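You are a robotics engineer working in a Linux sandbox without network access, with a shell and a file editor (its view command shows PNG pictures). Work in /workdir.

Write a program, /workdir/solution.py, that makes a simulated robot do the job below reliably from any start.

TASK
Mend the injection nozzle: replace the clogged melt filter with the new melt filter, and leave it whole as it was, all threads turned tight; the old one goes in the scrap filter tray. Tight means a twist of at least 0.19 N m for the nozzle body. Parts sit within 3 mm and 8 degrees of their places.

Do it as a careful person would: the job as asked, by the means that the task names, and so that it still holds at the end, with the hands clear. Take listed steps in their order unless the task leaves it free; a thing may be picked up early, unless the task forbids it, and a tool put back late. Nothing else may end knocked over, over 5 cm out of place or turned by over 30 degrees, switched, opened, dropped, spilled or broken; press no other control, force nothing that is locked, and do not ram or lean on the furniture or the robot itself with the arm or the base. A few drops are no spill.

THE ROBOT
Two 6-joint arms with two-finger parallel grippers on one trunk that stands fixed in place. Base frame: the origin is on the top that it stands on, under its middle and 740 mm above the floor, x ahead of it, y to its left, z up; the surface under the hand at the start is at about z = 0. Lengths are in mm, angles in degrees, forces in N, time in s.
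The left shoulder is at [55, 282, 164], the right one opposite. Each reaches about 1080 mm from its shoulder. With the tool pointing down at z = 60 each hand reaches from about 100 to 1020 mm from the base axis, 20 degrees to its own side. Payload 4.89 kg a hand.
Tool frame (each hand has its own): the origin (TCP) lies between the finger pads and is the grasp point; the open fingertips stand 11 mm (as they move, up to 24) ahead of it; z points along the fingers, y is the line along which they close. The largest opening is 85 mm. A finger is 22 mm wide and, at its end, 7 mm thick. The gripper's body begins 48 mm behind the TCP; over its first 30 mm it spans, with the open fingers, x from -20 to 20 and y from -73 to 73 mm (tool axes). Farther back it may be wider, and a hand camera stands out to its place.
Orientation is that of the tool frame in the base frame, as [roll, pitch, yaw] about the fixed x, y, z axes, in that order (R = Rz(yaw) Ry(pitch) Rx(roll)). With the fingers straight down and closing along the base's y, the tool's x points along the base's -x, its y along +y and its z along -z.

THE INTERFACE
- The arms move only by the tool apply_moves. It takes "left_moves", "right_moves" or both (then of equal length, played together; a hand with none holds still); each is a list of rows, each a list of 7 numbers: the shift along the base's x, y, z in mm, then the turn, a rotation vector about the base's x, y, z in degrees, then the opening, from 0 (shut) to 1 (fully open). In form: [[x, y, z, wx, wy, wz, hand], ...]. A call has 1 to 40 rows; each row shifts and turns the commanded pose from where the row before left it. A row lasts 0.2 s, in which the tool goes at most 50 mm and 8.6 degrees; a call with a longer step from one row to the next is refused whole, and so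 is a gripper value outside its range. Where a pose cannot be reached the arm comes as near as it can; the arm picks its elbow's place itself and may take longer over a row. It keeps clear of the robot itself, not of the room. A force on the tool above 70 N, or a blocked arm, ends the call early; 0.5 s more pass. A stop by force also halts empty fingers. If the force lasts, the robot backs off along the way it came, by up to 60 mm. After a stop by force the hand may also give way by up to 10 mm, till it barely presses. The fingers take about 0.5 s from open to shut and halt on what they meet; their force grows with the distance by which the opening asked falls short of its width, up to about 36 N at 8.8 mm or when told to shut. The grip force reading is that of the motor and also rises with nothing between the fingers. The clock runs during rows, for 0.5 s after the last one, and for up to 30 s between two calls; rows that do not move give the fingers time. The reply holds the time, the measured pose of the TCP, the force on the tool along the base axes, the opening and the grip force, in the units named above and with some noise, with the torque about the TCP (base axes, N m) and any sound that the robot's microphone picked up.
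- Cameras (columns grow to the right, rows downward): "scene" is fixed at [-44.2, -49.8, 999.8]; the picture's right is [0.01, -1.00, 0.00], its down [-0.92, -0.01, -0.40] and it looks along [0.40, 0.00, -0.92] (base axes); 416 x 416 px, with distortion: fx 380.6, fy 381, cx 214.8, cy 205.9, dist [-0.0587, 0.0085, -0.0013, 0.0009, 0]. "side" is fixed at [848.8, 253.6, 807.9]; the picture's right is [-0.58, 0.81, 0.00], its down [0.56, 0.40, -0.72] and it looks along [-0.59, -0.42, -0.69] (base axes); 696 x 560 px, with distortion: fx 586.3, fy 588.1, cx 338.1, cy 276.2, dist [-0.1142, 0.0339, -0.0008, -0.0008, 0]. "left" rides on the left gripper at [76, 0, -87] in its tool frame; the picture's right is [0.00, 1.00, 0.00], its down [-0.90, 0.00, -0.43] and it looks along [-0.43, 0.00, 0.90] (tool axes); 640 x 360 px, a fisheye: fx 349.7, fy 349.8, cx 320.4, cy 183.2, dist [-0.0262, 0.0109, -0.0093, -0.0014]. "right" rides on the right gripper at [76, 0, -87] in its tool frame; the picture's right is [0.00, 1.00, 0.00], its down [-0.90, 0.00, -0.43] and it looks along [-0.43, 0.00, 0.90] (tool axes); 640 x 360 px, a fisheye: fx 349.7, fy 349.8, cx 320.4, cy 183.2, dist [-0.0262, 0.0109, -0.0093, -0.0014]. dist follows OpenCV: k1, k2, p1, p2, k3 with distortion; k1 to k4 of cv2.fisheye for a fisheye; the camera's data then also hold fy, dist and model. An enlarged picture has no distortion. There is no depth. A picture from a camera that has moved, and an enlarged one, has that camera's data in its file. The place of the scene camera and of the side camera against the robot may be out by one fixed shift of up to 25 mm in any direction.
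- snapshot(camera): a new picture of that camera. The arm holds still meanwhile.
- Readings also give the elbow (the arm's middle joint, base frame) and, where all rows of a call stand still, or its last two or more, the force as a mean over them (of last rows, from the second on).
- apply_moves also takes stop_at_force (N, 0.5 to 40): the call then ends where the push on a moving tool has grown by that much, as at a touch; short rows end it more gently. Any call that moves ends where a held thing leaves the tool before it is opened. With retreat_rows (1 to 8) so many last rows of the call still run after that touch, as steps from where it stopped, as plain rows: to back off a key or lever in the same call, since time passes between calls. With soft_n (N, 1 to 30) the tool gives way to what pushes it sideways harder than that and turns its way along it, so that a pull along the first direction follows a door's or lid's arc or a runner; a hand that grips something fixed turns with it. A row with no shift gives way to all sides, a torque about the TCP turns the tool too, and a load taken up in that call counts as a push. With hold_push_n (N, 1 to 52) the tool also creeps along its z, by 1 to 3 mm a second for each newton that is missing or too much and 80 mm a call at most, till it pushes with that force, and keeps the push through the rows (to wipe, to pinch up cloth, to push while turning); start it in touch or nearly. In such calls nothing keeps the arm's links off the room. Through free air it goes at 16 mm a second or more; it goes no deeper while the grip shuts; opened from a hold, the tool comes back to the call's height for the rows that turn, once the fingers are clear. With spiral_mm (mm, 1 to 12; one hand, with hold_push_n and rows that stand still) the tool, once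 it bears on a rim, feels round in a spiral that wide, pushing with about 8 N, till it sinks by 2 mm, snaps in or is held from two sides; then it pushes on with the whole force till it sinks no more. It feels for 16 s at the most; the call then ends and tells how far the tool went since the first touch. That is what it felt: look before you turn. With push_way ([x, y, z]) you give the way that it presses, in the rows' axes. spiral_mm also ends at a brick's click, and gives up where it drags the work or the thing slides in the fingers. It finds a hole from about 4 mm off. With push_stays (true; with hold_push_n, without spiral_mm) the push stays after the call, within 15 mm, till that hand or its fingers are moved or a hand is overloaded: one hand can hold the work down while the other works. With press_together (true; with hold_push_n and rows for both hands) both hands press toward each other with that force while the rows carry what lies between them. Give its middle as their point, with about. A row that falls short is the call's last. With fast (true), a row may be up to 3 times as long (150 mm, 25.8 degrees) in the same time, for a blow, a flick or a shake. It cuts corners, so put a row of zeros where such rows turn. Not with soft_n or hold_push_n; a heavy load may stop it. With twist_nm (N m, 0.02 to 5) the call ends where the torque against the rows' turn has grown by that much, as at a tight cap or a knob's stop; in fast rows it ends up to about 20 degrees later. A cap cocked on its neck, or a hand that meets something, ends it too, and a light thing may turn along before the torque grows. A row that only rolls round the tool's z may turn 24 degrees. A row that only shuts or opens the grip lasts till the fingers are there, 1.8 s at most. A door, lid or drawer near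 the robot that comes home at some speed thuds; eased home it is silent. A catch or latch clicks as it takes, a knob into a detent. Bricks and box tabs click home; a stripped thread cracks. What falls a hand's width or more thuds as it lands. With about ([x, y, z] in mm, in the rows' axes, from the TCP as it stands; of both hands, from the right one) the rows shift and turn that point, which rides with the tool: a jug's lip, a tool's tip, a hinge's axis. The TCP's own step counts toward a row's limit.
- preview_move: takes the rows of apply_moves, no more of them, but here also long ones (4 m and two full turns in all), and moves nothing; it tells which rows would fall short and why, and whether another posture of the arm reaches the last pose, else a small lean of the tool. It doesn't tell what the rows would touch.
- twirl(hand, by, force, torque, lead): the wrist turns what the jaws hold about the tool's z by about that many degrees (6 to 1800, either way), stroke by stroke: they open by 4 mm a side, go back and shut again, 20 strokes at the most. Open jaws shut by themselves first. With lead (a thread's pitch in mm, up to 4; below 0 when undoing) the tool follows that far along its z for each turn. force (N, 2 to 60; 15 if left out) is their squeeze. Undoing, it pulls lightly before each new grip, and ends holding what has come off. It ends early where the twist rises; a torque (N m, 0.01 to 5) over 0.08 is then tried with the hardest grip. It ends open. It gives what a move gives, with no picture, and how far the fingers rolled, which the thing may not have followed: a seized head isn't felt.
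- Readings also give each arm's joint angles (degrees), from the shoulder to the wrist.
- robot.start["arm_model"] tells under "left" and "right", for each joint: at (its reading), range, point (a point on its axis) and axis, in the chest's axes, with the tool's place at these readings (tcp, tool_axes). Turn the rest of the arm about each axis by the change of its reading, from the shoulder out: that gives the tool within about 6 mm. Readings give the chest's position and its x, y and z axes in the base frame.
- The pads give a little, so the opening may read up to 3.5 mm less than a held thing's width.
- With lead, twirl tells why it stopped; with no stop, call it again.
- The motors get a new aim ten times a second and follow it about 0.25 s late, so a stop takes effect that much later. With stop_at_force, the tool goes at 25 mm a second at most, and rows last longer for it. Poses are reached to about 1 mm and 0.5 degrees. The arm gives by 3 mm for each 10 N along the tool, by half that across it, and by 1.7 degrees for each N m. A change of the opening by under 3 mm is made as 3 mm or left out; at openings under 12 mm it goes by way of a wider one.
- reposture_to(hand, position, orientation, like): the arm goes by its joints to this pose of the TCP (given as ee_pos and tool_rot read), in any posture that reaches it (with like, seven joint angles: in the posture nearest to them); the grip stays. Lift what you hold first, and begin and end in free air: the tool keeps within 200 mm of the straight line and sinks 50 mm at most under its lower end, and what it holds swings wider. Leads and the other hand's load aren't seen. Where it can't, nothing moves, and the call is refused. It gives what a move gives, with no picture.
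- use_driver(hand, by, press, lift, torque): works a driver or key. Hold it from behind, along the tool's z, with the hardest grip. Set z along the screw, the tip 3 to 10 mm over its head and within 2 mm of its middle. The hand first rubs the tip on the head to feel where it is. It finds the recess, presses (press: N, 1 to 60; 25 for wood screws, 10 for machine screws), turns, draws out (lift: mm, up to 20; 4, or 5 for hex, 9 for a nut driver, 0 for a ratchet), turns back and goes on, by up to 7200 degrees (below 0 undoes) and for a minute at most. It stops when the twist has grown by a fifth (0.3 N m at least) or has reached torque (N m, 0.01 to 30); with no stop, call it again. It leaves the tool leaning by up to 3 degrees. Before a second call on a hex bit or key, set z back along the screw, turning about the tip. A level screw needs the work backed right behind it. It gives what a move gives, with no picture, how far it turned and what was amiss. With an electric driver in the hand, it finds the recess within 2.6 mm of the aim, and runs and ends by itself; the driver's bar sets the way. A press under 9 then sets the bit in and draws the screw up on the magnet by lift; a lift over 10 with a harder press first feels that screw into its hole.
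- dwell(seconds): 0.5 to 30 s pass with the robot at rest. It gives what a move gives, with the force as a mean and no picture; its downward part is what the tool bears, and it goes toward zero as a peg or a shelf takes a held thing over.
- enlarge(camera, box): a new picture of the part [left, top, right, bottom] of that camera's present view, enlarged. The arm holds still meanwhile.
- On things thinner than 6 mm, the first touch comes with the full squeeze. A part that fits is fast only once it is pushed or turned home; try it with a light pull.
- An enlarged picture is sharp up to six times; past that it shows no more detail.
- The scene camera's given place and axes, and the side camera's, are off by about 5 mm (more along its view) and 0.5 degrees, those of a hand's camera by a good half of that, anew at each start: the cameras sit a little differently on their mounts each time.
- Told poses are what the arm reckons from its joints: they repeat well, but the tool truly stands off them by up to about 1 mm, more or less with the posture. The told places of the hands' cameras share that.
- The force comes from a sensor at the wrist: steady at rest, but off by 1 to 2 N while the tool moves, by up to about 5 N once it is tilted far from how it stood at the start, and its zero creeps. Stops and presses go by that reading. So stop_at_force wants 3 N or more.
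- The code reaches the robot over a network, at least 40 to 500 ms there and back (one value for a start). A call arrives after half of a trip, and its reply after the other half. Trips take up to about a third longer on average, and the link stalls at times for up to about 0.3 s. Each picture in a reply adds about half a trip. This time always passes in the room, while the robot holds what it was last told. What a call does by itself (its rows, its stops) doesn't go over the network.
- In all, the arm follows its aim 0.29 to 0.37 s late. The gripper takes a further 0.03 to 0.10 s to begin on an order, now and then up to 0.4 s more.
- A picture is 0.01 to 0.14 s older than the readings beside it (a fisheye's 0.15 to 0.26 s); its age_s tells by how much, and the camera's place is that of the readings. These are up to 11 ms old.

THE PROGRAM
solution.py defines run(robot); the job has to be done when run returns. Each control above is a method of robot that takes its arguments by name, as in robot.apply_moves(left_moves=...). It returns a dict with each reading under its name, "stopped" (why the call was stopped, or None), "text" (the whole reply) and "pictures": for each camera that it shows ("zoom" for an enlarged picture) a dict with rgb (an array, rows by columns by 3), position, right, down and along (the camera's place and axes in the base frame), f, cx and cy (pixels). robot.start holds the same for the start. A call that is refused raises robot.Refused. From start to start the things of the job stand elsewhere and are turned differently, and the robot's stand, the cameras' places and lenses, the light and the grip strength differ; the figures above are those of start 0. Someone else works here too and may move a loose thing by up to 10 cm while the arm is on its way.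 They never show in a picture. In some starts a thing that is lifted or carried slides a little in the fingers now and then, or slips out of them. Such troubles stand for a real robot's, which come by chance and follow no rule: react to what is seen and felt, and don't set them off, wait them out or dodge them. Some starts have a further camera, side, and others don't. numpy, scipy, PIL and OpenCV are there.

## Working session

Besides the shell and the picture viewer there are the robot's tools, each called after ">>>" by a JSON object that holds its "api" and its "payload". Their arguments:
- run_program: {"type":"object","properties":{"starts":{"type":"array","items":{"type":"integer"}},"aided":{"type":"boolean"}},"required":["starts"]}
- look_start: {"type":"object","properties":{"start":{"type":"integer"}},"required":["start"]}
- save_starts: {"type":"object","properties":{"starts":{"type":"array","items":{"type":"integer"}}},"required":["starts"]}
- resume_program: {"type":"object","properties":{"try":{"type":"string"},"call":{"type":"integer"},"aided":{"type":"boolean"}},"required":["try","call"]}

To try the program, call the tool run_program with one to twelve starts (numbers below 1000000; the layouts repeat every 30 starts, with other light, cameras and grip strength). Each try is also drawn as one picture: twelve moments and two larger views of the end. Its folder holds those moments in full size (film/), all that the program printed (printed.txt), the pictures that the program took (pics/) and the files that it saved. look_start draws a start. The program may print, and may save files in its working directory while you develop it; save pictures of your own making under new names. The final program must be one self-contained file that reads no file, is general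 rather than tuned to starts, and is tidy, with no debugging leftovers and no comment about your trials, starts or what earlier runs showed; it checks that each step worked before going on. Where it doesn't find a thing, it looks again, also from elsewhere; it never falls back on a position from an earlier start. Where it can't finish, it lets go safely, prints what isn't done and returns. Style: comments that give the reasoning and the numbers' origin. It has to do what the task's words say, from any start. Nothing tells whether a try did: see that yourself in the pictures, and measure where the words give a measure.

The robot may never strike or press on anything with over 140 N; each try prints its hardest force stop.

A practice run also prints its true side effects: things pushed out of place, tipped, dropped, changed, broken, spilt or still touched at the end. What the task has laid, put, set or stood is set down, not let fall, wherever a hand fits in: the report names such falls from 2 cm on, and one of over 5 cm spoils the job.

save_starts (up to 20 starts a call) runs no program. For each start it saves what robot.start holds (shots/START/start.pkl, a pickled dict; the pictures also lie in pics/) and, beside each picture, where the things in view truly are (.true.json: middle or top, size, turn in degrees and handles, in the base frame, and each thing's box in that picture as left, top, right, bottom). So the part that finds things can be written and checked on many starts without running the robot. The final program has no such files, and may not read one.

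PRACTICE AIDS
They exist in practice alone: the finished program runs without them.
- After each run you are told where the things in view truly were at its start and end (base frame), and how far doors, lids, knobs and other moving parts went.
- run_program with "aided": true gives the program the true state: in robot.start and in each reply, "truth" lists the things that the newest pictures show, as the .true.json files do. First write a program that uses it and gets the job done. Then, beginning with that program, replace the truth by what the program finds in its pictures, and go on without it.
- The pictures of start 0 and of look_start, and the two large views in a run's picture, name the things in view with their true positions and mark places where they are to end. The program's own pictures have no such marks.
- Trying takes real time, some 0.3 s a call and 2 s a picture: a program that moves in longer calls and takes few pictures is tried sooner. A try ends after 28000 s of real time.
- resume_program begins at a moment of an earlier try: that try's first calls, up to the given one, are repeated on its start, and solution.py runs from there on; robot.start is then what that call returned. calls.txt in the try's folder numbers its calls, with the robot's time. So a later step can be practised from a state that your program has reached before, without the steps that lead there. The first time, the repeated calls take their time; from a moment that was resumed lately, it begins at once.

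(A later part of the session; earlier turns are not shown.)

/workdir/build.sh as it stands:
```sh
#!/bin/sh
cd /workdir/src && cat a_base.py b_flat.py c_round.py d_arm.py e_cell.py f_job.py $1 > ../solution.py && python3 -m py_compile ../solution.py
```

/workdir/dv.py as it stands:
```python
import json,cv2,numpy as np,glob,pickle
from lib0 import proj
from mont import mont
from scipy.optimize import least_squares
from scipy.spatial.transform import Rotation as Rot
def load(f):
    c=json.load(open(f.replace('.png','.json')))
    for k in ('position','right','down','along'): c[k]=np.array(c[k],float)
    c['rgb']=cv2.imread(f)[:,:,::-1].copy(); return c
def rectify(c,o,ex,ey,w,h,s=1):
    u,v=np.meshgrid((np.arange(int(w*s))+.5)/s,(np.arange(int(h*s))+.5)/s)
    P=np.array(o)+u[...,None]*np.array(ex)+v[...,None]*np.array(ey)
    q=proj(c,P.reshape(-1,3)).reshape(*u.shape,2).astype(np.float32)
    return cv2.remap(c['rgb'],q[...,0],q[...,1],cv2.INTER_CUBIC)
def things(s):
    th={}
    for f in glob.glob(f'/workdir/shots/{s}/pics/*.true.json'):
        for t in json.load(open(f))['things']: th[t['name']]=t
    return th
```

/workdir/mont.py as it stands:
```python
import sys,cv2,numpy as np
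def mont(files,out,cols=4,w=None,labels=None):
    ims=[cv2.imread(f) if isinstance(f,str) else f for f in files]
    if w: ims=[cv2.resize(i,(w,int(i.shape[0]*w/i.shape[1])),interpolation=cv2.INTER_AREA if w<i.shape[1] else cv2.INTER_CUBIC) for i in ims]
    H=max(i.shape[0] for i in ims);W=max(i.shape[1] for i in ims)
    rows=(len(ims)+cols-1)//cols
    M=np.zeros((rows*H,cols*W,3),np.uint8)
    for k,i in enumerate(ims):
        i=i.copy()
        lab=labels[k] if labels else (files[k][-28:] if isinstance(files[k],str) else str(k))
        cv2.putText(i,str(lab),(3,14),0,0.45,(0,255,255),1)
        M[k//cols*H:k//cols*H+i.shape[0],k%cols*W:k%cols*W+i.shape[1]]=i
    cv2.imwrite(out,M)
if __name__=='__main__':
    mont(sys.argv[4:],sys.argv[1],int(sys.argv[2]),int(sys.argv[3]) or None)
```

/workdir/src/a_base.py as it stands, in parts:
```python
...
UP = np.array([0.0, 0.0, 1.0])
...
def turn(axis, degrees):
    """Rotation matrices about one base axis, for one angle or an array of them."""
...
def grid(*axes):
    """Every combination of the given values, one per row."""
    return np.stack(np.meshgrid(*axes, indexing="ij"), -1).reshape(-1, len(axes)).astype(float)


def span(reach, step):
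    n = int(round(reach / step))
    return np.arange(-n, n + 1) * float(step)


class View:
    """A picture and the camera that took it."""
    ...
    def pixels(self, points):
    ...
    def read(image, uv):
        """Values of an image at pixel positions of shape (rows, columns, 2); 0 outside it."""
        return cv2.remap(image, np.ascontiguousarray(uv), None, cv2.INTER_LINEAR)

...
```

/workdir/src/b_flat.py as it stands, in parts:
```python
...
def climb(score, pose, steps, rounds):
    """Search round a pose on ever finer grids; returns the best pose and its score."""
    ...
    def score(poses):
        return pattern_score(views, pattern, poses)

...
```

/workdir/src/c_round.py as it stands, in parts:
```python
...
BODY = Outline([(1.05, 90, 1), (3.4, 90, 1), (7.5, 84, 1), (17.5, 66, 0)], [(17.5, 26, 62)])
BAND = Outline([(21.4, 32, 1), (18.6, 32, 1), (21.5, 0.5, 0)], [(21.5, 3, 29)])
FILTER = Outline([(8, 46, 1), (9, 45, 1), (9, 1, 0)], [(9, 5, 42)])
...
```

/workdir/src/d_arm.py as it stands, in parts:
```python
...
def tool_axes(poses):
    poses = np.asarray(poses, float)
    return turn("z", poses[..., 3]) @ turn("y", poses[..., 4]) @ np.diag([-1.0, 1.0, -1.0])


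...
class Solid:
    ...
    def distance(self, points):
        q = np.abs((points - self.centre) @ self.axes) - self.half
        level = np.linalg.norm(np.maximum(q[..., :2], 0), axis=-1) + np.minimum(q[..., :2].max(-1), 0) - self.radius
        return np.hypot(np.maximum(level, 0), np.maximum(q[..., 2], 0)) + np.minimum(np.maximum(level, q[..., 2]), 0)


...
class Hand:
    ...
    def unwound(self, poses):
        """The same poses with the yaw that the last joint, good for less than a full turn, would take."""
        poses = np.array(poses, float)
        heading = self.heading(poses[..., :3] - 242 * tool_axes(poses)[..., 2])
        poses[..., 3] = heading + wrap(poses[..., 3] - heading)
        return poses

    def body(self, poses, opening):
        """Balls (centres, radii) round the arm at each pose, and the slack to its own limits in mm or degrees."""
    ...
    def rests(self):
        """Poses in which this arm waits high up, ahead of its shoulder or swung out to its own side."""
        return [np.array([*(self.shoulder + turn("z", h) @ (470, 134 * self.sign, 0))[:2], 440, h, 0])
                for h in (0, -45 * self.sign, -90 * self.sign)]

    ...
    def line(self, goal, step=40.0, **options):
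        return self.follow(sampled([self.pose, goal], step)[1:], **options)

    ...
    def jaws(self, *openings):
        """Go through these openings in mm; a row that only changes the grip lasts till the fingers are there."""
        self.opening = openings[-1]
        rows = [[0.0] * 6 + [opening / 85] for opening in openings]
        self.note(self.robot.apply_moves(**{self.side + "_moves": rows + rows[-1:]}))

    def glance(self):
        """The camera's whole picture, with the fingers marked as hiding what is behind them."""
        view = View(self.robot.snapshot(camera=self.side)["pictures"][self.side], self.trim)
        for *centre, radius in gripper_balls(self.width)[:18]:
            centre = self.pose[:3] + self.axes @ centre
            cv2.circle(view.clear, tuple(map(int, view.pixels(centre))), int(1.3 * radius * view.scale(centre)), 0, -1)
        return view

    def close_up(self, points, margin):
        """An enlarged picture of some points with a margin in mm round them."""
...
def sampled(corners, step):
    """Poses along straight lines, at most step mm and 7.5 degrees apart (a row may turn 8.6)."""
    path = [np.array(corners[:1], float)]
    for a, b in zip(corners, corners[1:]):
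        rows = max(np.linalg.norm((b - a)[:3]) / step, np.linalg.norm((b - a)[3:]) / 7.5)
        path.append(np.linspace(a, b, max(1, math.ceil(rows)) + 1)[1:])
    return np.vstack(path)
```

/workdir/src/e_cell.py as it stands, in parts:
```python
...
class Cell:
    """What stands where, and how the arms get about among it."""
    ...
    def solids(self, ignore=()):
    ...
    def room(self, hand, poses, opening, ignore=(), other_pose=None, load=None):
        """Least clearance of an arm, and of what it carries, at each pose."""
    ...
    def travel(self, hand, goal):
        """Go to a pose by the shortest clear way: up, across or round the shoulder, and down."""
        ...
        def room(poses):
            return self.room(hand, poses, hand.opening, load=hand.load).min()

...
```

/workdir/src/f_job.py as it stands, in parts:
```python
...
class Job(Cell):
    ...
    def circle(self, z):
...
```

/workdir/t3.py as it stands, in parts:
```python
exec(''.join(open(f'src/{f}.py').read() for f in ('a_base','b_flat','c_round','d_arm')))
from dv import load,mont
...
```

>>> {"api": "run_program", "payload": {"starts": [13,25,18,14], "aided": true}}

```text
start 13: the program ran to its end; ended at 166 s after 60 calls; force stops 0; side effects: none; picture: runs/012_start13/film.png
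truly, at the start (base frame, mm): new melt filter middle [949.0, 191.0, 23.0], turned 92.0 degrees; heater band middle [853.0, 190.0, 78.0], turned 90.0 degrees; nozzle body middle [850.0, 190.0, 85.0], turned 90.0 degrees; scrap top [1003.0, 43.0, 4.0], turned 110.0 degrees; parts bin middle [500.0, -330.0, 60.0], turned 91.0 degrees; brass bush middle [574.0, -290.0, 15.0], turned 0.0 degrees; brass bush middle [576.0, -329.0, 15.0], turned 0.0 degrees; nozzle leaflet middle [681.0, 102.0, 133.0], turned 84.0 degrees; brass bush middle [524.0, -372.0, 15.0], turned 0.0 degrees; brass bush middle [576.0, -371.0, 15.0], turned 0.0 degrees; parts bin middle [500.0, 710.0, 60.0], turned 91.0 degrees
truly, at the end (base frame, mm): new melt filter middle [949.0, 191.0, 23.0], turned 92.0 degrees; heater band middle [913.0, 325.0, 16.0], turned 89.0 degrees; nozzle body middle [851.0, 55.0, 45.0], turned 93.0 degrees; clogged melt filter middle [850.0, 190.0, 65.0], turned 89.0 degrees; scrap top [1003.0, 43.0, 4.0], turned 110.0 degrees; nozzle leaflet middle [681.0, 102.0, 133.0], turned 84.0 degrees; scrap filter tray middle [1003.0, 43.0, 13.0], turned 110.0 degrees; filter block middle [860.0, 390.0, 9.0], turned 90.0 degrees; parts bin middle [500.0, -330.0, 60.0], turned 91.0 degrees; brass bush middle [574.0, -290.0, 15.0], turned 0.0 degrees; brass bush middle [576.0, -329.0, 15.0], turned 0.0 degrees; brass bush middle [524.0, -372.0, 15.0], turned 0.0 degrees; brass bush middle [576.0, -371.0, 15.0], turned 0.0 degrees
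Not done: there is no room for the arm

start 25: the program ran to its end; ended at 29 s after 16 calls; force stops 0; side effects: none; picture: runs/012_start25/film.png
truly, at the start (base frame, mm): new melt filter middle [222.0, -380.0, 23.0], turned 105.0 degrees; heater band middle [297.0, -140.0, 78.0], turned -90.0 degrees; nozzle body middle [300.0, -140.0, 85.0], turned -90.0 degrees; scrap top [213.0, 97.0, 4.0], turned -102.0 degrees; nozzle leaflet middle [494.0, -180.0, 133.0], turned -78.0 degrees; sealing ring middle [591.0, -632.0, 8.0], turned -180.0 degrees; parts bin middle [650.0, -660.0, 60.0], turned -89.0 degrees; sealing ring middle [590.0, -686.0, 8.0], turned -180.0 degrees; sealing ring middle [652.0, -631.0, 8.0], turned 180.0 degrees; filter block middle [290.0, -340.0, 9.0], turned -90.0 degrees; sealing ring middle [649.0, -688.0, 8.0], turned 180.0 degrees
truly, at the end (base frame, mm): new melt filter middle [222.0, -380.0, 23.0], turned 105.0 degrees; heater band middle [297.0, -140.0, 78.0], turned -90.0 degrees; nozzle body middle [300.0, -140.0, 85.0], turned -90.0 degrees; scrap top [213.0, 97.0, 4.0], turned -102.0 degrees; nozzle leaflet middle [494.0, -180.0, 133.0], turned -78.0 degrees; filter block middle [290.0, -340.0, 9.0], turned -90.0 degrees; scrap filter tray middle [213.0, 97.0, 13.0], turned -102.0 degrees; parts bin middle [650.0, -660.0, 60.0], turned -89.0 degrees; sealing ring middle [590.0, -686.0, 8.0], turned -180.0 degrees; sealing ring middle [591.0, -632.0, 8.0], turned -180.0 degrees
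Not done: there is no clear way for the left arm

start 18: the program ran to its end; ended at 37 s after 19 calls; force stops 0; side effects: none; picture: runs/012_start18/film.png
truly, at the start (base frame, mm): new melt filter middle [194.0, -137.0, 23.0], turned 80.0 degrees; heater band middle [197.0, -40.0, 78.0], turned -90.0 degrees; nozzle body middle [200.0, -40.0, 85.0], turned -90.0 degrees; scrap top [66.0, 177.0, 4.0], turned -62.0 degrees; nozzle leaflet middle [366.0, -1.0, 133.0], turned -85.0 degrees; parts bin middle [550.0, -560.0, 60.0], turned -89.0 degrees; sealing ring middle [551.0, -531.0, 8.0], turned 180.0 degrees; sealing ring middle [491.0, -532.0, 8.0], turned 180.0 degrees; sealing ring middle [549.0, -588.0, 8.0], turned 180.0 degrees; sealing ring middle [489.0, -586.0, 8.0], turned 180.0 degrees
truly, at the end (base frame, mm): new melt filter middle [194.0, -137.0, 23.0], turned 80.0 degrees; heater band middle [197.0, -40.0, 78.0], turned -90.0 degrees; nozzle body middle [200.0, -40.0, 85.0], turned -90.0 degrees; scrap top [66.0, 177.0, 4.0], turned -62.0 degrees; filter block middle [190.0, -240.0, 9.0], turned -90.0 degrees; nozzle leaflet middle [366.0, -1.0, 133.0], turned -85.0 degrees
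Not done: the left arm did not get where it was sent (out of reach)

start 14: the program ran to its end; ended at 199 s after 79 calls; force stops 0; side effects: none; picture: runs/012_start14/film.png
truly, at the start (base frame, mm): new melt filter middle [93.0, -154.0, 23.0], turned 7.0 degrees; heater band middle [197.0, 10.0, 78.0], turned -90.0 degrees; nozzle body middle [200.0, 10.0, 85.0], turned -90.0 degrees; scrap top [162.0, 212.0, 4.0], turned -85.0 degrees; nozzle leaflet middle [474.0, 15.0, 133.0], turned -70.0 degrees
truly, at the end (base frame, mm): new melt filter middle [106.0, -98.0, 14.0], turned 7.0 degrees; heater band middle [303.0, -66.0, 16.0], turned -49.0 degrees; nozzle body middle [93.0, 85.0, 45.0], turned 178.0 degrees; clogged melt filter middle [164.0, 204.0, 27.0], turned -67.0 degrees; scrap top [162.0, 212.0, 4.0], turned -85.0 degrees; filter block middle [190.0, -190.0, 9.0], turned -90.0 degrees; scrap filter tray middle [162.0, 212.0, 13.0], turned -85.0 degrees; nozzle leaflet middle [474.0, 15.0, 133.0], turned -70.0 degrees
Not done: the new filter left the fingers
```

```bash
cd /workdir; for r in runs/01[2-5]*; do echo == $r; grep -vE 'took nozzle|undo|do up' $r/log.txt | cut -c1-190; done
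```

```text
== runs/012_start13
#3 t=8 plate [851.  191.5  90. ] 0.99
#10 t=21 leaflet [681. 104.  85.] 0.88   TRUE [681.0, 102.0, 133.0] yaw 84.0 tilt 0
#16 t=38 calibrated left [-1.1   0.73  2.45 -0.03  0.17  0.05] [851.1  189.26  90.27] 28 0.18 0.55
#16 t=38 leaflet [681.   104.    84.25] 0.91   TRUE [681.0, 102.0, 133.0] yaw 84.0 tilt 0
#16 t=38 tray [1001.1    49.26  112.5 ] 0.97   TRUE [1003.0, 43.0, 4.0] yaw 110.0 tilt None
#16 t=38 terminal 0.00 0.49   TRUE [853.0, 190.0, 78.0] yaw 90.0 tilt 0
#18 t=47 measured new filter [949.1  190.01   0.  ] 0.53   TRUE [949.0, 191.0, 23.0] yaw 92.0 tilt 0
#24 t=63 took heater band 42.80 [851.8 189.2  88.2   0.2   0.1] [0.1 0.3 1.2]
#25 t=67 parking heater band [911.1  324.26  26.     2.58   0.  ]
#27 t=72 held heater band before lowering [911.4 324.5  36.2] 2.50   TRUE [912.0, 325.0, 36.0] yaw 89.0 tilt 1
#29 t=77 lowered heater band 0.50 [912.  324.5  26.5   2.7   0.2] [1.2 0.8 0.8] stopped in row 8 (left hand): the force on the tool changed 
#54 t=152 parking nozzle body [851.1   54.26  63.    44.03   0.  ]
#56 t=156 held nozzle body before lowering [850.2  53.7  65.2] 21.10   TRUE [851.0, 56.0, 65.0] yaw 93.0 tilt 1
#58 t=161 lowered nozzle body 0.80 [850.5  53.9  63.8  44.1   0.1] [-0.1 -0.8 -2.1] stopped in row 8 (left hand): the force on the tool changed 
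END calls 60 t=166 real 161
== runs/012_start14
#3 t=6 plate [198.5    7.5   88.75] 0.99
#10 t=18 leaflet [478.5   15.   288.75] 0.84   TRUE [474.0, 15.0, 133.0] yaw -70.0 tilt 0
#16 t=32 calibrated left [ 1.39  0.77  4.32 -0.02 -0.11 -0.02] [199.01  10.7   90.15] 28 0.22 0.55
#16 t=32 leaflet [477.25  15.   289.5 ] 0.84   TRUE [474.0, 15.0, 133.0] yaw -70.0 tilt 0
#16 t=32 tray [161.51 205.7   93.75] 0.99   TRUE [162.0, 212.0, 4.0] yaw -85.0 tilt None
#16 t=32 terminal 180.00 0.45   TRUE [197.0, 10.0, 78.0] yaw -90.0 tilt 0
#18 t=41 measured new filter [  92.88 -153.05    0.  ] 0.52   TRUE [93.0, -154.0, 23.0] yaw 7.0 tilt 0
#22 t=53 took heater band 42.80 [199.3  10.5  88.2   0.    0.3] [ 0.3 -3.8  0.4]
#23 t=57 parking heater band [304.01 -64.3   26.    41.05   0.  ]
#25 t=61 held heater band before lowering [304.3 -64.1  35.8] -139.10   TRUE [303.0, -65.0, 36.0] yaw -49.0 tilt 1
#27 t=66 lowered heater band 0.20 [304.5 -64.9  26.2  40.9   0.1] [ 0.3 -0.2  0.4] stopped in row 8 (left hand): the force on the tool changed 
#53 t=143 parking nozzle body [  94.01   85.7    63.   -120.69    0.  ]
#55 t=150 held nozzle body before lowering [93.6 85.2 64.3] -97.20   TRUE [94.0, 86.0, 63.0] yaw 178.0 tilt 3
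#57 t=154 lowered nozzle body 2.30 [  93.4   85.3   65.3 -120.5   -0.1] [ 0.1  0.3 -3.1] stopped in row 7 (left hand): the force on the tool changed 
#63 t=167 took clogged filter 17.60 [198.8  11.3  85.8 -53.1   0.1] [0.3 1.8 0.1]
#66 t=172 held clogged filter before lowering [162.1 205.7  67.7] 23.00   TRUE [164.0, 204.0, 67.0] yaw -67.0 tilt 0
#68 t=177 lowered clogged filter 0.70 [162.3 205.4  47.7 -30.1   0.2] [0.5 0.4 0.7] stopped in row 8 (left hand): the force on the tool changed 
#73 t=186 measured new filter [  93.13 -152.92    0.  ] 0.60   TRUE [93.0, -154.0, 23.0] yaw 7.0 tilt 0
#77 t=195 took new filter 18.00 [  93.   -152.5    42.3  -103.28   -9.7 ] [0.6 0.5 2.1]
   #79 STOP stopped in row 6 (left hand): the held thing left the tool; the commanded pose is now the measured one
END calls 79 t=199 real 190
== runs/012_start18
   #1 apply_moves ['head pan, tilt: [21.3, 68.8]']
   #2 apply_moves ['head pan, tilt: [21.3, 68.8]']
#3 t=6 plate [203.25 -45.    89.69] 0.98
   #5 apply_moves ['head pan, tilt: [21.3, 68.8]']
   #8 apply_moves ['head pan, tilt: [21.3, 68.8]']
#10 t=15 leaflet [370.75  -2.5  275.  ] 0.84   TRUE [366.0, -1.0, 133.0] yaw -85.0 tilt 0
   #11 apply_moves ['head pan, tilt: [21.3, 68.8]']
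   #13 apply_moves ['head pan, tilt: [21.3, 68.8]']
   #15 apply_moves ['head pan, tilt: [21.3, 68.8]']
#16 t=28 calibrated left [0.61 1.01 2.35 0.01 0.16 0.55] [200.15 -41.67  89.77] 28 0.16 0.62
#16 t=28 leaflet [368.25  -6.25 275.  ] 0.89   TRUE [366.0, -1.0, 133.0] yaw -85.0 tilt 0
#16 t=28 tray [ 70.15 168.33 116.25] 1.00   TRUE [66.0, 177.0, 4.0] yaw -62.0 tilt None
#16 t=28 terminal 179.00 0.50   TRUE [197.0, -40.0, 78.0] yaw -90.0 tilt 0
   #17 apply_moves ['head pan, tilt: [21.3, 68.8]']
#18 t=35 measured new filter [ 192.02 -241.17    0.  ] 0.11   TRUE [194.0, -137.0, 23.0] yaw 80.0 tilt 0
   #19 apply_moves ['left hand out of reach, approached as far as the arm can: row 1 (row 1: the arm would meet the other arm; short by 22.0 mm and 5.0 degrees)', 'head pan, tilt: [21.3, 68.
END calls 19 t=36 real 42
== runs/012_start25
#3 t=6 plate [ 301.5  -142.     88.75] 0.97
#10 t=16 leaflet [ 499.  -184.5  282.5] 0.88   TRUE [494.0, -180.0, 133.0] yaw -78.0 tilt 0
#16 t=28 calibrated left [ 0.77  0.72  2.57 -0.05 -0.22 -0.16] [ 300.92 -139.23   89.97] 27 0.18 0.38
#16 t=28 leaflet [ 497.75 -182.    282.5 ] 0.90   TRUE [494.0, -180.0, 133.0] yaw -78.0 tilt 0
#16 t=28 tray [215.92  90.77  78.75] 1.00   TRUE [213.0, 97.0, 4.0] yaw -102.0 tilt None
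#16 t=28 terminal 179.00 0.43   TRUE [297.0, -140.0, 78.0] yaw -90.0 tilt 0
END calls 16 t=28 real 35
```

```bash
cd /workdir; grep -E 'took nozzle|undo' runs/012_start13/log.txt | cut -c1-150; grep -E 'took nozzle|undo' runs/012_start14/log.txt | cut -c1-150; grep '#19' runs/012_start18/log.txt; ls runs/012_start14/film runs/012_start14/pics | tr '\n' ' '; tail -8 runs/012_start14/calls.txt
```

```text
#36 t=97 took nozzle body 34.70 [ 850.9  189.5  103.2 -157.2    0.1] [0.9 0.8 0.7]
#37 t=103 undo 0.00 [851.2 188.5 105.  143.3   0.4] [-2.8 -0.9  1. ] [-0.03  0.   -0.04] None
#41 t=113 took nozzle body 34.70 [ 851.4  189.7  105.4 -156.8    0.2] [ 0.9 -1.1  0.7]
#42 t=118 undo 300.50 [850.  189.2 107.1 143.4  -0.3] [-7.  -1.9  0.8] [ 0.16  0.07 -0.06] None
#46 t=128 took nozzle body 34.70 [ 851.4  189.5  106.4 -156.8   -0. ] [0.  0.  0.8]
#47 t=133 undo 600.70 [851.1 188.3 107.9 143.    0.3] [-0.2 -2.5 -1.5] [-0.06 -0.1  -0.05] None
#51 t=143 took nozzle body 34.70 [ 851.2  189.4  108.4 -156.5   -0. ] [-1.4  2.3  1. ]
#52 t=147 undo 900.50 [850.5 188.2 109.7  62.7   0.4] [-2.8 -1.4  1.3] [ 0.08  0.03 -0.01] None
#35 t=89 took nozzle body 34.90 [ 198.5   10.8  103.4 -203.2    0.1] [ 0.2 -0.3  0. ]
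#36 t=94 undo 0.00 [200.2  11.8 104.9  97.1  -0.1] [5.4 4.  1. ] [-0.04  0.03 -0.04] None
#40 t=104 took nozzle body 34.60 [ 198.7   10.6  105.5 -203.2    0.2] [-0.4  0.5  2.5]
#41 t=110 undo 300.30 [200.3  11.4 106.9  97.   -0.4] [5.3 4.1 1. ] [-0.03  0.09 -0.03] None
#45 t=119 took nozzle body 34.90 [ 198.8   10.6  106.6 -203.     0. ] [-0.1 -0.6  0.5]
#46 t=124 undo 600.50 [200.3  11.7 108.1  97.   -0.2] [4.8 4.4 1.5] [-0.01  0.06 -0.03] None
#50 t=134 took nozzle body 34.90 [ 199.1   10.4  108.2 -202.9    0.3] [-0.3  0.4 -0.2]
#51 t=138 undo 900.50 [200.   10.3 109.9  16.7  -0.1] [ 2.7 -0.5 -0.2] [-0.07 -0.08 -0.01] None
   #19 apply_moves ['left hand out of reach, approached as far as the arm can: row 1 (row 1: the arm would meet the other arm; short by 22.0 mm and 5.0 degrees)', 'head pan, tilt: [21.3, 68.8]']
runs/012_start14/film: 00_0s.png 01_12s.png 02_32s.png 03_47s.png 04_61s.png 05_80s.png 06_101s.png 07_116s.png 08_132s.png 09_150s.png 10_179s.png 11_199s.png  runs/012_start14/pics: 000_left.json 000_left.png 000_right.json 000_right.png 000_scene.json 000_scene.png 000_side.json 000_side.png 004_left.json 004_left.png 005_zoom.json 005_zoom.png 008_left.json 008_left.png 009_zoom.json 009_zoom.png 012_left.json 012_left.png 013_zoom.json 013_zoom.png 015_zoom.json 015_zoom.png 018_zoom.json 018_zoom.png 020_zoom.json 020_zoom.png 024_zoom.json 024_zoom.png 034_zoom.json 034_zoom.png 075_zoom.json 075_zoom.png 088_zoom.json 088_zoom.png 096_zoom.json 096_zoom.png 72 185.5 s apply_moves
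73 185.8 s enlarge
74 190.3 s apply_moves
75 191.8 s apply_moves
76 193.4 s apply_moves
77 194.9 s apply_moves
78 196.8 s apply_moves
79 198.8 s apply_moves
```

View /workdir/runs/012_start14/film.png

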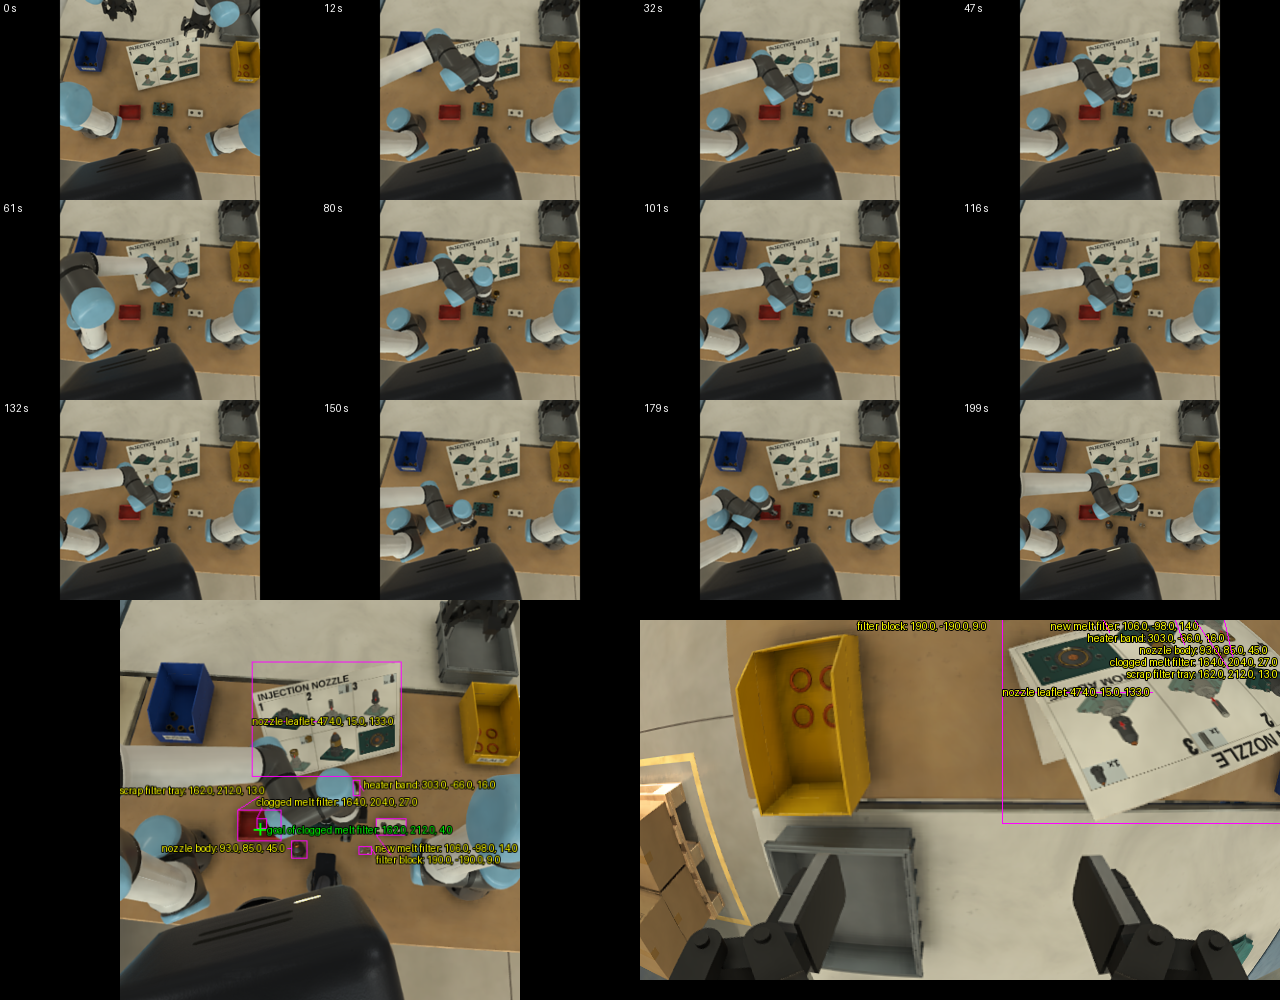

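```bash
cd /workdir && cat > src/x1.py <<'E'

import pickle
np.set_printoptions(precision=1, suppress=True, linewidth=200)
def run(robot):
    st = pickle.load(open('/workdir/shots/14/start.pkl', 'rb'))
    robot.start['pictures'] = st['pictures']
    job = Job(robot); L, R = job.hands
    for h in job.hands:
        h.lens_frame = Rotation.from_euler('xyz', st[h.side + '_tool_rot'], degrees=True).as_matrix(), np.array(st[h.side + '_ee_pos'])
    L.trim = np.array([1.39, 0.77, 4.32, -0.02, -0.11, -0.02]); job.plate = np.array([199, 10.7, 90])
    print(L.pose, L.width, R.pose, robot.start['text'])
    L.jaws(60); r = robot.dwell(seconds=3); print(r['text'][-300:])
    L.line(np.array([*L.pose[:2], 200, L.pose[3], 0]))
    r = robot.snapshot(camera='left'); T = {t['name']: t for t in r['truth']}; print(T.get('new melt filter'))
    r = robot.snapshot(camera='scene'); T.update({t['name']: t for t in r['truth']}); print(T.get('new melt filter'))
    c = np.array(T['new melt filter']['centre'])
    job.travel(L, np.array([c[0], c[1], 200, L.pose[3], 0]))
    for yaw in (-150, -60, 30):
        job.travel(L, np.array([c[0] + 10, c[1], 140, yaw, 0])); L.glance(); L.close_up([c], 40)
    job.travel(L, np.array([250, 0, 250, 0., 0]))
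    rng = np.random.default_rng(0); out = []
    for rest in R.rests():
        job.travel(R, rest); print('rest', R.pose)
        n = 0
        while n < 45:
            g = L.unwound([rng.uniform(0, 500), rng.uniform(-450, 350), rng.uniform(40, 330), rng.uniform(-180, 180), rng.choice([0, 0, 20, -20])])
            P = sampled([L.pose, g], 12)
            job.plate = None
            rm = job.room(L, P, 60)
            if not (-15 < rm[-1] < 45 and rm[-1] <= rm.min() + 1 and L.body(P, 60)[2].min() > -15): continue
            n += 1
            w = Rotation.from_matrix(tool_axes(g) @ L.axes.T).as_rotvec(degrees=True)
            A = tool_axes(np.linspace(L.pose, g, 5))
            rows = [[*((g - L.pose)[:3] / 4), *Rotation.from_matrix(A[i + 1] @ A[i].T).as_rotvec(degrees=True), 60 / 85] for i in range(4)]
            r = robot.preview_move(left_moves=[[float(x) for x in row] for row in rows])
            out.append((R.pose.copy(), g, rm[-1], r['text'], {k: v for k, v in r.items() if k not in ('text', 'pictures', 'truth')}))
    pickle.dump(out, open('probe.pkl', 'wb'))
E
./build.sh x1.py
```

```text
(no output)
```

>>> {"api": "resume_program", "payload": {"try": "012_start14", "call": 79, "aided": true}}

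```text
start 14: the program ran to its end; ended at 266 s after 154 calls; force stops 0; side effects: none; picture: runs/013_start14/film.png
truly, at the start (base frame, mm): new melt filter middle [93.0, -154.0, 23.0], turned 7.0 degrees; heater band middle [197.0, 10.0, 78.0], turned -90.0 degrees; nozzle body middle [200.0, 10.0, 85.0], turned -90.0 degrees; scrap top [162.0, 212.0, 4.0], turned -85.0 degrees; nozzle leaflet middle [474.0, 15.0, 133.0], turned -70.0 degrees
truly, at the end (base frame, mm): new melt filter middle [105.0, -97.0, 9.0], turned 8.0 degrees; heater band middle [303.0, -66.0, 16.0], turned -49.0 degrees; nozzle body middle [93.0, 85.0, 45.0], turned 178.0 degrees; clogged melt filter middle [164.0, 204.0, 27.0], turned -67.0 degrees; scrap top [162.0, 212.0, 4.0], turned -85.0 degrees; nozzle leaflet middle [474.0, 15.0, 133.0], turned -70.0 degrees; filter block middle [190.0, -190.0, 9.0], turned -90.0 degrees; scrap filter tray middle [162.0, 212.0, 13.0], turned -85.0 degrees
[154.  -59.1 113.1 -91.7 -10. ] 0.0 [ 529.5 -286.1  439.6    0.    -0.1] time: 198.8
left_ee_pos: [154.0, -59.1, 113.1]
left_tool_rot: [-179.6, 10.0, 88.4]
left_wrist_force: [0.5, 0.1, 0.8]
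left_wrist_torque: [0.01, 0.06, 0.01]
left_width: 0.0
left_grip_force: 31.7
left_joint angles: [60.1, 3.7, 0.0, 126.2, 138.2, 84.4, -31.1]
left_elbow: [67.8, 392.9, 588.2]
right_ee_pos: [529.5, -286.1, 439.6]
right_tool_rot: [180.0, 0.1, -180.0]
right_wrist_force: [0.4, -1.2, -0.4]
right_wrist_torque: [0.18, 0.06, 0.0]
right_width: 85.3
right_grip_force: 0.1
right_joint angles: [0.0, -1.5, 0.0, 77.9, 76.4, 90.0, 0.0]
right_elbow: [48.9, -413.1, 588.9]
left joints allow a turn about the tool's z of: [140.0, -200.0]
chest position: [-0.0, 0.1, 164.1]
chest axes: [[1.0, 0.0, 0.0], [0.0, 1.0, 0.0], [0.0, 0.0, 1.0]]
stopped in row 6 (left hand): the held thing left the tool; the commanded pose is now the measured one
force: [0.33, -1.05, -0.14]
right_wrist_torque: [0.11, 0.02, 0.01]
right_width: 85.3
right_grip_force: 0.1
right_joint angles: [0.0, -1.5, 0.0, 77.9, 76.4, 90.0, 0.0]
right_elbow: [48.9, -413.1, 588.9]
chest position: [-0.0, 0.1, 164.1]
chest axes: [[1.0, 0.0, 0.0], [0.0, 1.0, 0.0], [0.0, 0.0, 1.0]]
{'name': 'new melt filter', 'centre': [105.0, -97.0, 9.0], 'size': [18.0, 18.0, 46.0], 'yaw': 8.0, 'tilt': 90, 'foot_top_z': [-1.0, 19.0]}
{'name': 'new melt filter', 'centre': [105.0, -97.0, 9.0], 'size': [18.0, 18.0, 46.0], 'yaw': 8.0, 'tilt': 90, 'foot_top_z': [-1.0, 19.0]}
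rest [ 529.5 -286.1  439.6    0.    -0. ]
rest [ 487.9 -657.   439.7  -44.8    0.2]
rest [ 193.9 -889.9  439.9  -90.1    0.1]
```

```bash
cd /workdir && python3 mont.py v/m.png 3 600 $(ls runs/013_start14/pics/*.png | grep -v 000_ | tail -6) && python3 - <<'E'
import pickle,numpy as np
np.set_printoptions(precision=0,suppress=True,linewidth=200)
exec(''.join(open(f'src/{f}.py').read() for f in ('a_base','b_flat','c_round','d_arm','e_cell')))
class R: pass
r=R(); r.start=pickle.load(open('shots/14/start.pkl','rb')); c=Cell(r); L,Rr=c.hands
o=pickle.load(open('runs/013_start14/probe.pkl','rb'))
print(o[0][3],o[0][4])
for rp,g,rm,t,_ in sorted(o,key=lambda x:-x[2]):
    if 'short' not in t and 'meet' not in t and rm>0: continue
    cen,rad,sl=L.body(g[None],60); oc,orad,_=Rr.body(rp[None],85)
    d=np.linalg.norm(cen[0][:,None]-oc[0][None],axis=2)-rad[:,None]-orad; i,j=np.unravel_index(d.argmin(),d.shape)
    mast=min((s.distance(cen)-rad).min() for s in c.solids())
    print(int(rp[3]),g,'room %.0f slack %.0f other %.0f (%d,%d) mast %.0f'%(rm,sl[0],d.min(),i,j,mast),t[:110].replace('\n',' '))
E
```

```text
every row is in reach {'stopped': None, 'every row is in reach': ''}
-44 [ 267. -148.  247.   75.  -20.] room 20 slack 32 other 30 (59,8) mast 103 left hand would fall short: row 4 (row 4: the arm would meet the other arm; short by 19.0 mm and 10.0 degrees;
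-44 [145. 324. 227. 147. -20.] room 18 slack 18 other 489 (5,5) mast 179 left hand would fall short: row 4 (row 4: the arm would meet the robot's body; short by 9.0 mm and 4.0 degrees
-44 [ 83. 196.  47. -45.   0.] room 14 slack 14 other 402 (61,5) mast 92 left hand would fall short: row 4 (row 4: the arm would meet the robot's body; short by 6.0 mm and 1.0 degrees
-44 [ 168. -177.  279.  -16.    0.] room 10 slack 121 other 20 (54,9) mast 96 left hand would fall short: row 4 (row 4: the arm would meet the other arm; short by 3.0 mm and 0.0 degrees; n
-44 [   5. -216.  156. -191.  -20.] room 5 slack 56 other 15 (37,10) mast 77 left hand would fall short: row 4 (row 4: the arm would meet the other arm; short by 9.0 mm and 5.0 degrees; n
-90 [  75. -265.  252.   91.  -20.] room 2 slack 2 other 23 (37,16) mast 23 left hand would fall short: row 4 (row 4: the arm would meet the other arm; short by 21.0 mm and 6.0 degrees; 
-90 [  86.  -54.  144. -240.  -20.] room -0 slack -0 other 186 (59,4) mast 37 every row is in reach
-44 [ 384. -386.   71. -232.   20.] room -1 slack -1 other 57 (34,8) mast 50 every row is in reach
0 [ 445. -268.  221. -150.    0.] room -1 slack 73 other 9 (37,59) mast 96 left hand would fall short: row 4 (row 4: the arm would meet the other arm; short by 24.0 mm and 11.0 degrees;
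-44 [ 304. -376.  110.  109.    0.] room -1 slack -1 other 13 (34,9) mast 28 left hand would fall short: row 3, 4 (row 3: the arm would meet the other arm; short by 19.0 mm and 5.0 degree
-44 [ 62.  43. 119. -41.  20.] room -1 slack 151 other 211 (37,9) mast -1 every row is in reach
-90 [ 485. -238.  232.   94.  -20.] room -1 slack -1 other 188 (34,11) mast 102 every row is in reach
-44 [ 216. -211.  323.  -49.    0.] room -2 slack 145 other 8 (54,10) mast 128 left hand would fall short: row 4 (row 4: the arm would meet the other arm; short by 29.0 mm and 6.0 degrees; 
-90 [ 491. -390.   47. -102.    0.] room -2 slack -2 other 160 (34,8) mast 90 every row is in reach
-90 [226. 182. 307. 145. -20.] room -3 slack -3 other 451 (37,14) mast 191 every row is in reach
-44 [ 455. -127.  278. -218.    0.] room -3 slack -3 other 235 (45,9) mast 134 every row is in reach
-44 [ 235. -189.  253. -236.  -20.] room -3 slack -3 other 27 (45,8) mast 78 every row is in reach
-90 [  46. -318.  272.   49.  -20.] room -3 slack 32 other 12 (37,16) mast -3 every row is in reach
0 [111.  -4.  44.  77.  20.] room -4 slack 38 other 152 (59,5) mast -4 every row is in reach
-90 [308. 299.  58.  16. -20.] room -4 slack -4 other 570 (5,2) mast 179 left hand would fall short: row 4 (row 4: the arm would meet the robot's body; short by 32.0 mm and 2.0 degree
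0 [ 487.  -47.  258. -211.    0.] room -4 slack -4 other 127 (37,45) mast 157 every row is in reach
-44 [147. -85.  53. 111.  20.] room -4 slack -4 other 110 (59,5) mast 46 every row is in reach
0 [ 43. 117. 269. 108. -20.] room -4 slack -4 other 216 (59,9) mast 21 every row is in reach
-44 [ 42.  76. 248. -46.  20.] room -5 slack 154 other 241 (37,11) mast -5 every row is in reach
-44 [ 233.  214.  192. -196.  -20.] room -5 slack -5 other 414 (45,5) mast 181 every row is in reach
-90 [284. -26.  70. 130.   0.] room -5 slack -5 other 273 (59,5) mast 159 every row is in reach
-44 [ 337.    5.  222. -218.  -20.] room -6 slack -6 other 245 (45,8) mast 163 every row is in reach
-90 [ 474. -304.  282. -229.    0.] room -6 slack -6 other 176 (45,9) mast 102 left hand would fall short: row 4 (row 4: joint 6 at its end (1 is at the shoulder); short by 5.0 mm and 3.0 d
-90 [ 301. -333.   55. -241.   20.] room -6 slack -6 other 27 (45,5) mast 41 left hand would fall short: row 4 (row 4: joint 6 at its end (1 is at the shoulder); short by 5.0 mm and 3.0 d
-90 [435. -46. 317. 140.   0.] room -6 slack -6 other 315 (45,10) mast 163 left hand would fall short: row 4 (row 4: joint 6 at its end (1 is at the shoulder); short by 4.0 mm and 3.0 d
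0 [ 497. -197.   93. -223.    0.] room -7 slack -7 other 62 (37,41) mast 130 left hand would fall short: row 4 (row 4: joint 6 at its end (1 is at the shoulder); short by 5.0 mm and 3.0 d
-44 [ 372. -235.  102.  125.   20.] room -7 slack -7 other 96 (45,5) mast 92 left hand would fall short: row 4 (row 4: joint 6 at its end (1 is at the shoulder); short by 7.0 mm and 3.0 d
0 [ 491.  225.  163. -187.  -20.] room -8 slack -8 other 398 (37,45) mast 178 left hand would fall short: row 4 (row 4: joint 6 at its end (1 is at the shoulder); short by 8.0 mm and 4.0 d
0 [ 98. 327. 235.  11.   0.] room -10 slack -10 other 399 (10,5) mast 116 left hand would fall short: row 4 (row 4: the arm would meet the robot's body; short by 58.0 mm and 1.0 degree
-44 [  74. -225.  252.   25.   20.] room -10 slack 78 other 0 (54,8) mast 89 every row is in reach
0 [ 432. -402.  150.  -25.    0.] room -10 slack -10 other 8 (31,41) mast 71 left hand would fall short: row 4 (row 4: the arm would meet the other arm; short by 51.0 mm and 3.0 degrees; 
0 [ 250. -303.  126.   27.  -20.] room -11 slack 73 other -1 (34,9) mast 15 left hand would fall short: row 4 (row 4: the arm would meet the other arm; short by 82.0 mm and 8.0 degrees; 
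0 [ 495. -238.  281. -118.  -20.] room -12 slack 91 other -2 (58,44) mast 142 left hand would fall short: row 4 (row 4: the arm would meet the other arm; short by 8.0 mm and 3.0 degrees; n
0 [ 394. -259.  294. -159.  -20.] room -14 slack 59 other -4 (37,59) mast 111 every row is in reach
```

View /workdir/v/m.png

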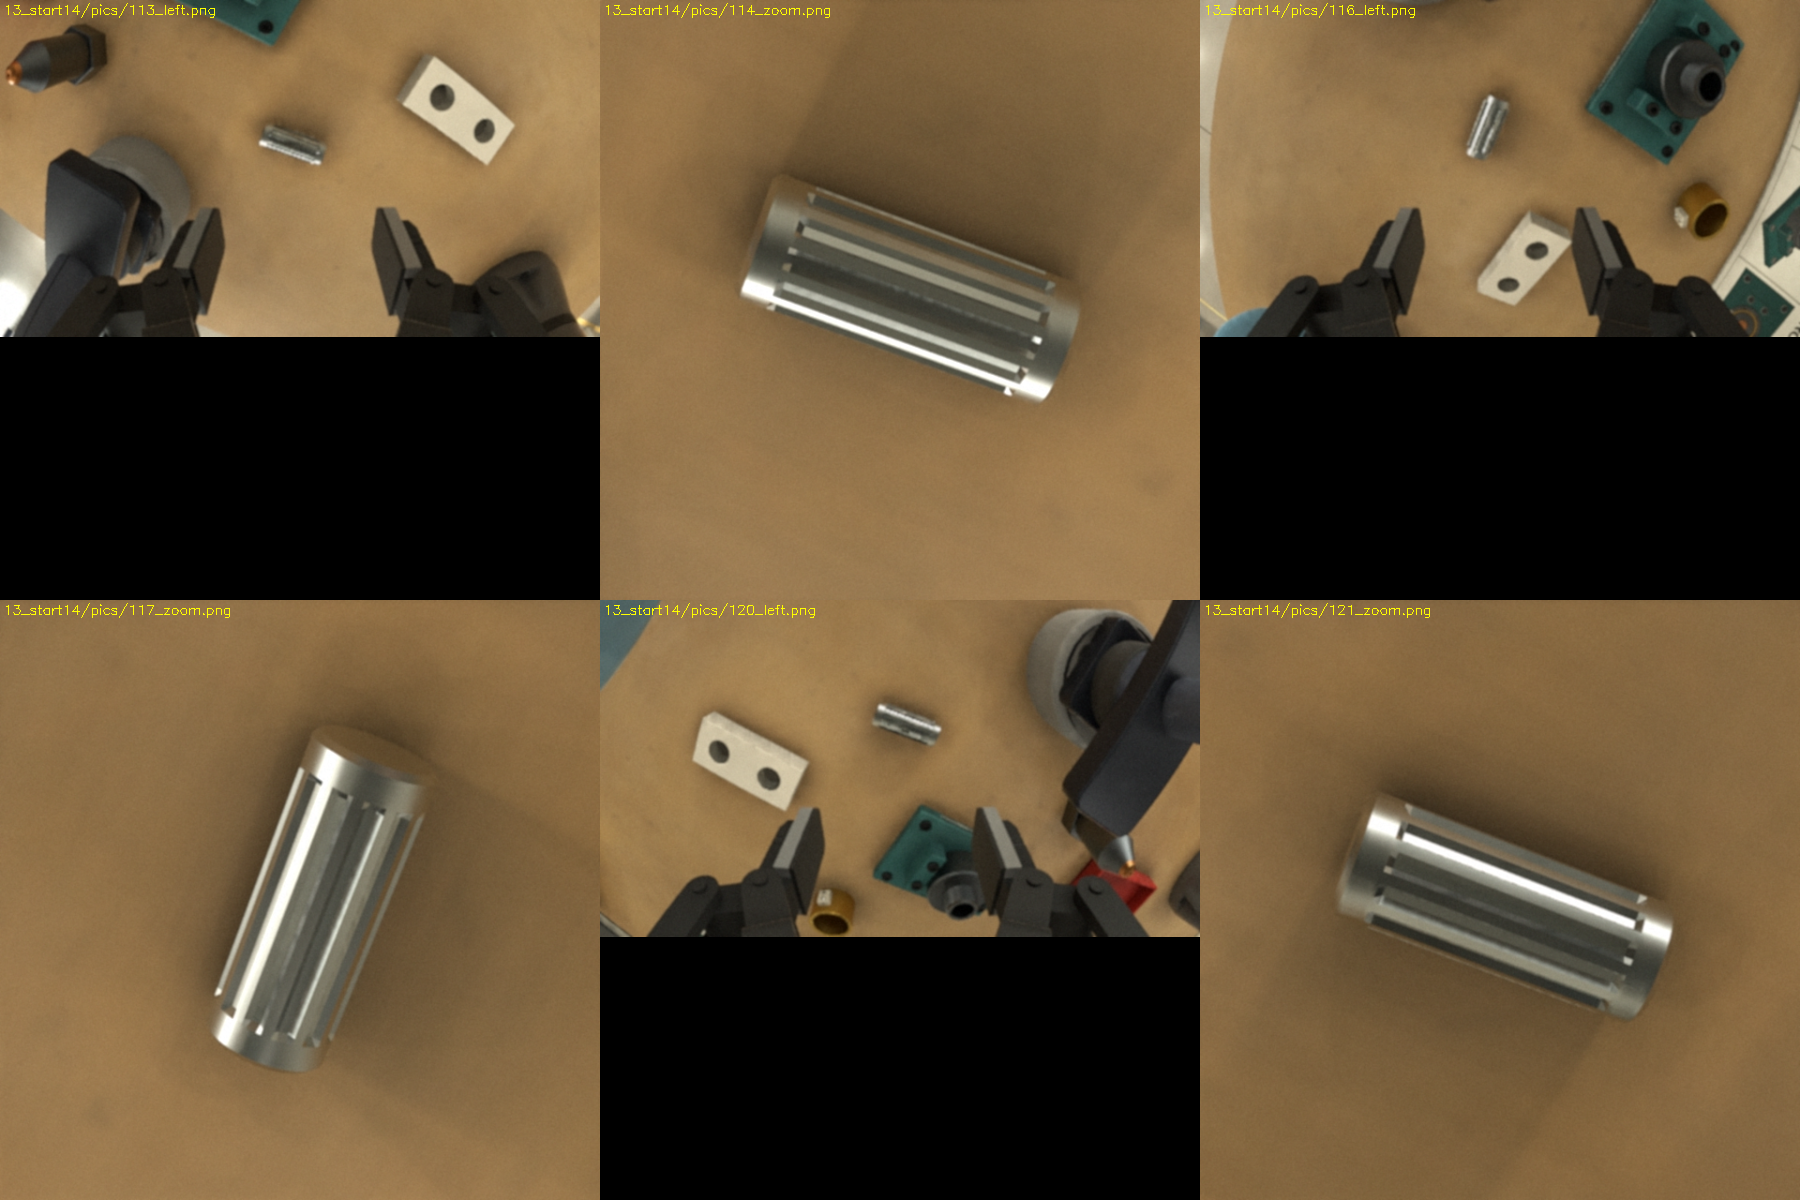

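```bash
cd /workdir && cat > dl.py <<'E'
import pickle,glob,json,cv2,numpy as np
exec(''.join(open(f'/workdir/src/{f}.py').read() for f in ('a_base','b_flat','c_round','d_arm')))
from dv import load,mont
np.set_printoptions(precision=1,suppress=True,linewidth=200)
def entries(run):
    L=pickle.load(open(run+'/log.pkl','rb'))
    if isinstance(L,dict): L=L['pics']
    F=[f for f in sorted(glob.glob(run+'/pics/*.png'),key=lambda f:int(f.split('/')[-1].split('_')[0])) if '/000_' not in f]
    F=F[-len(L):]
    for e,f in zip(L,F): e['file']=f; e['run']=run
    return L
def view(e,trim=None): return View(load(e['file']),e['trim'] if trim is None else trim)
def gam(v): return (255*(v.rgb[:,:,::-1]/255.)**.65).astype(np.uint8).copy()
E
cat > t5.py <<'E'
from dl import *
ims=[]
P={'heater band':(BAND,26,32),'nozzle body':(BODY,63,90),'clogged filter':(FILTER,43,46),'new filter':(FILTER,43,46)}
for run in ('runs/012_start13','runs/012_start14'):
    for e in entries(run):
        if '_held' in e['by']:
            v=view(e); o,g,H=P[e['load']]; A=e['axes']; p=e['pose']
            def fa(q):
                ax=turn('z',p[3])@turn('y',q[:,2])@UP
                return p[:3]+q[:,:1]*(turn('z',p[3])@[1,0,0])+q[:,1:2]*UP+q[:,3:4]*A[:,1]-g*ax,ax
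            def sc(q,b=.3): return o.score(v,*fa(q),b)
            Q=grid(span(8,1),span(10,1),span(12,2),[0]); s=sc(Q,.7)
            q,s=max((climb(sc,Q[i],(.5,.5,1,.4),3) for i in np.argsort(-s)[:4]),key=lambda r:r[1])
            f,a=fa(q[None]); t=[t for n,t in e['truth'].items() if n.split()[0]==e['load'].split()[0] and 'centre' in t and n!='nozzle leaflet'][0]
            print(e['load'],q,round(s,2),(f+a*H/2)[0],t['centre'],t['tilt'],t['foot_top_z'])
            im=gam(v)
            for r,h in set(zip(o.radius,o.height)):
                n=np.cross(a[0],A[:,1])
                for k in np.linspace(0,6.28,24):
                    if not o.wall[(o.radius==r)&(o.height==h)][0]: cv2.circle(im,tuple(map(int,v.pixels(f[0]+h*a[0]+r*(np.cos(k)*n+np.sin(k)*A[:,1])))),1,(0,255,0),-1)
            ims.append(im)
mont(ims,'v/m.png',5,400)
E
python3 t5.py
```

```text
heater band [ 1.5 -5.2  1.9 -0.1] 0.67 [912.6 324.5  31. ] [912.0, 325.0, 36.0] 1 [20.0, 53.0]
nozzle body [ 3.1 -2.8  3.  -0.6] 0.63 [852.2  54.8  62.5] [851.0, 56.0, 65.0] 1 [19.0, 111.0]
heater band [ 3.6 -5.4  1.5  1. ] 0.59 [306.2 -61.1  30.4] [303.0, -65.0, 36.0] 1 [19.0, 52.0]
nozzle body [-1.2 -3.1 -3.3 -0.9] 0.66 [92.9 85.8 61.2] [94.0, 86.0, 63.0] 3 [16.0, 109.0]
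clogged filter [ 7.5 -7.8  4.8 -0.3] 0.65 [167.  202.5  60. ] [164.0, 204.0, 67.0] 0 [44.0, 90.0]
```

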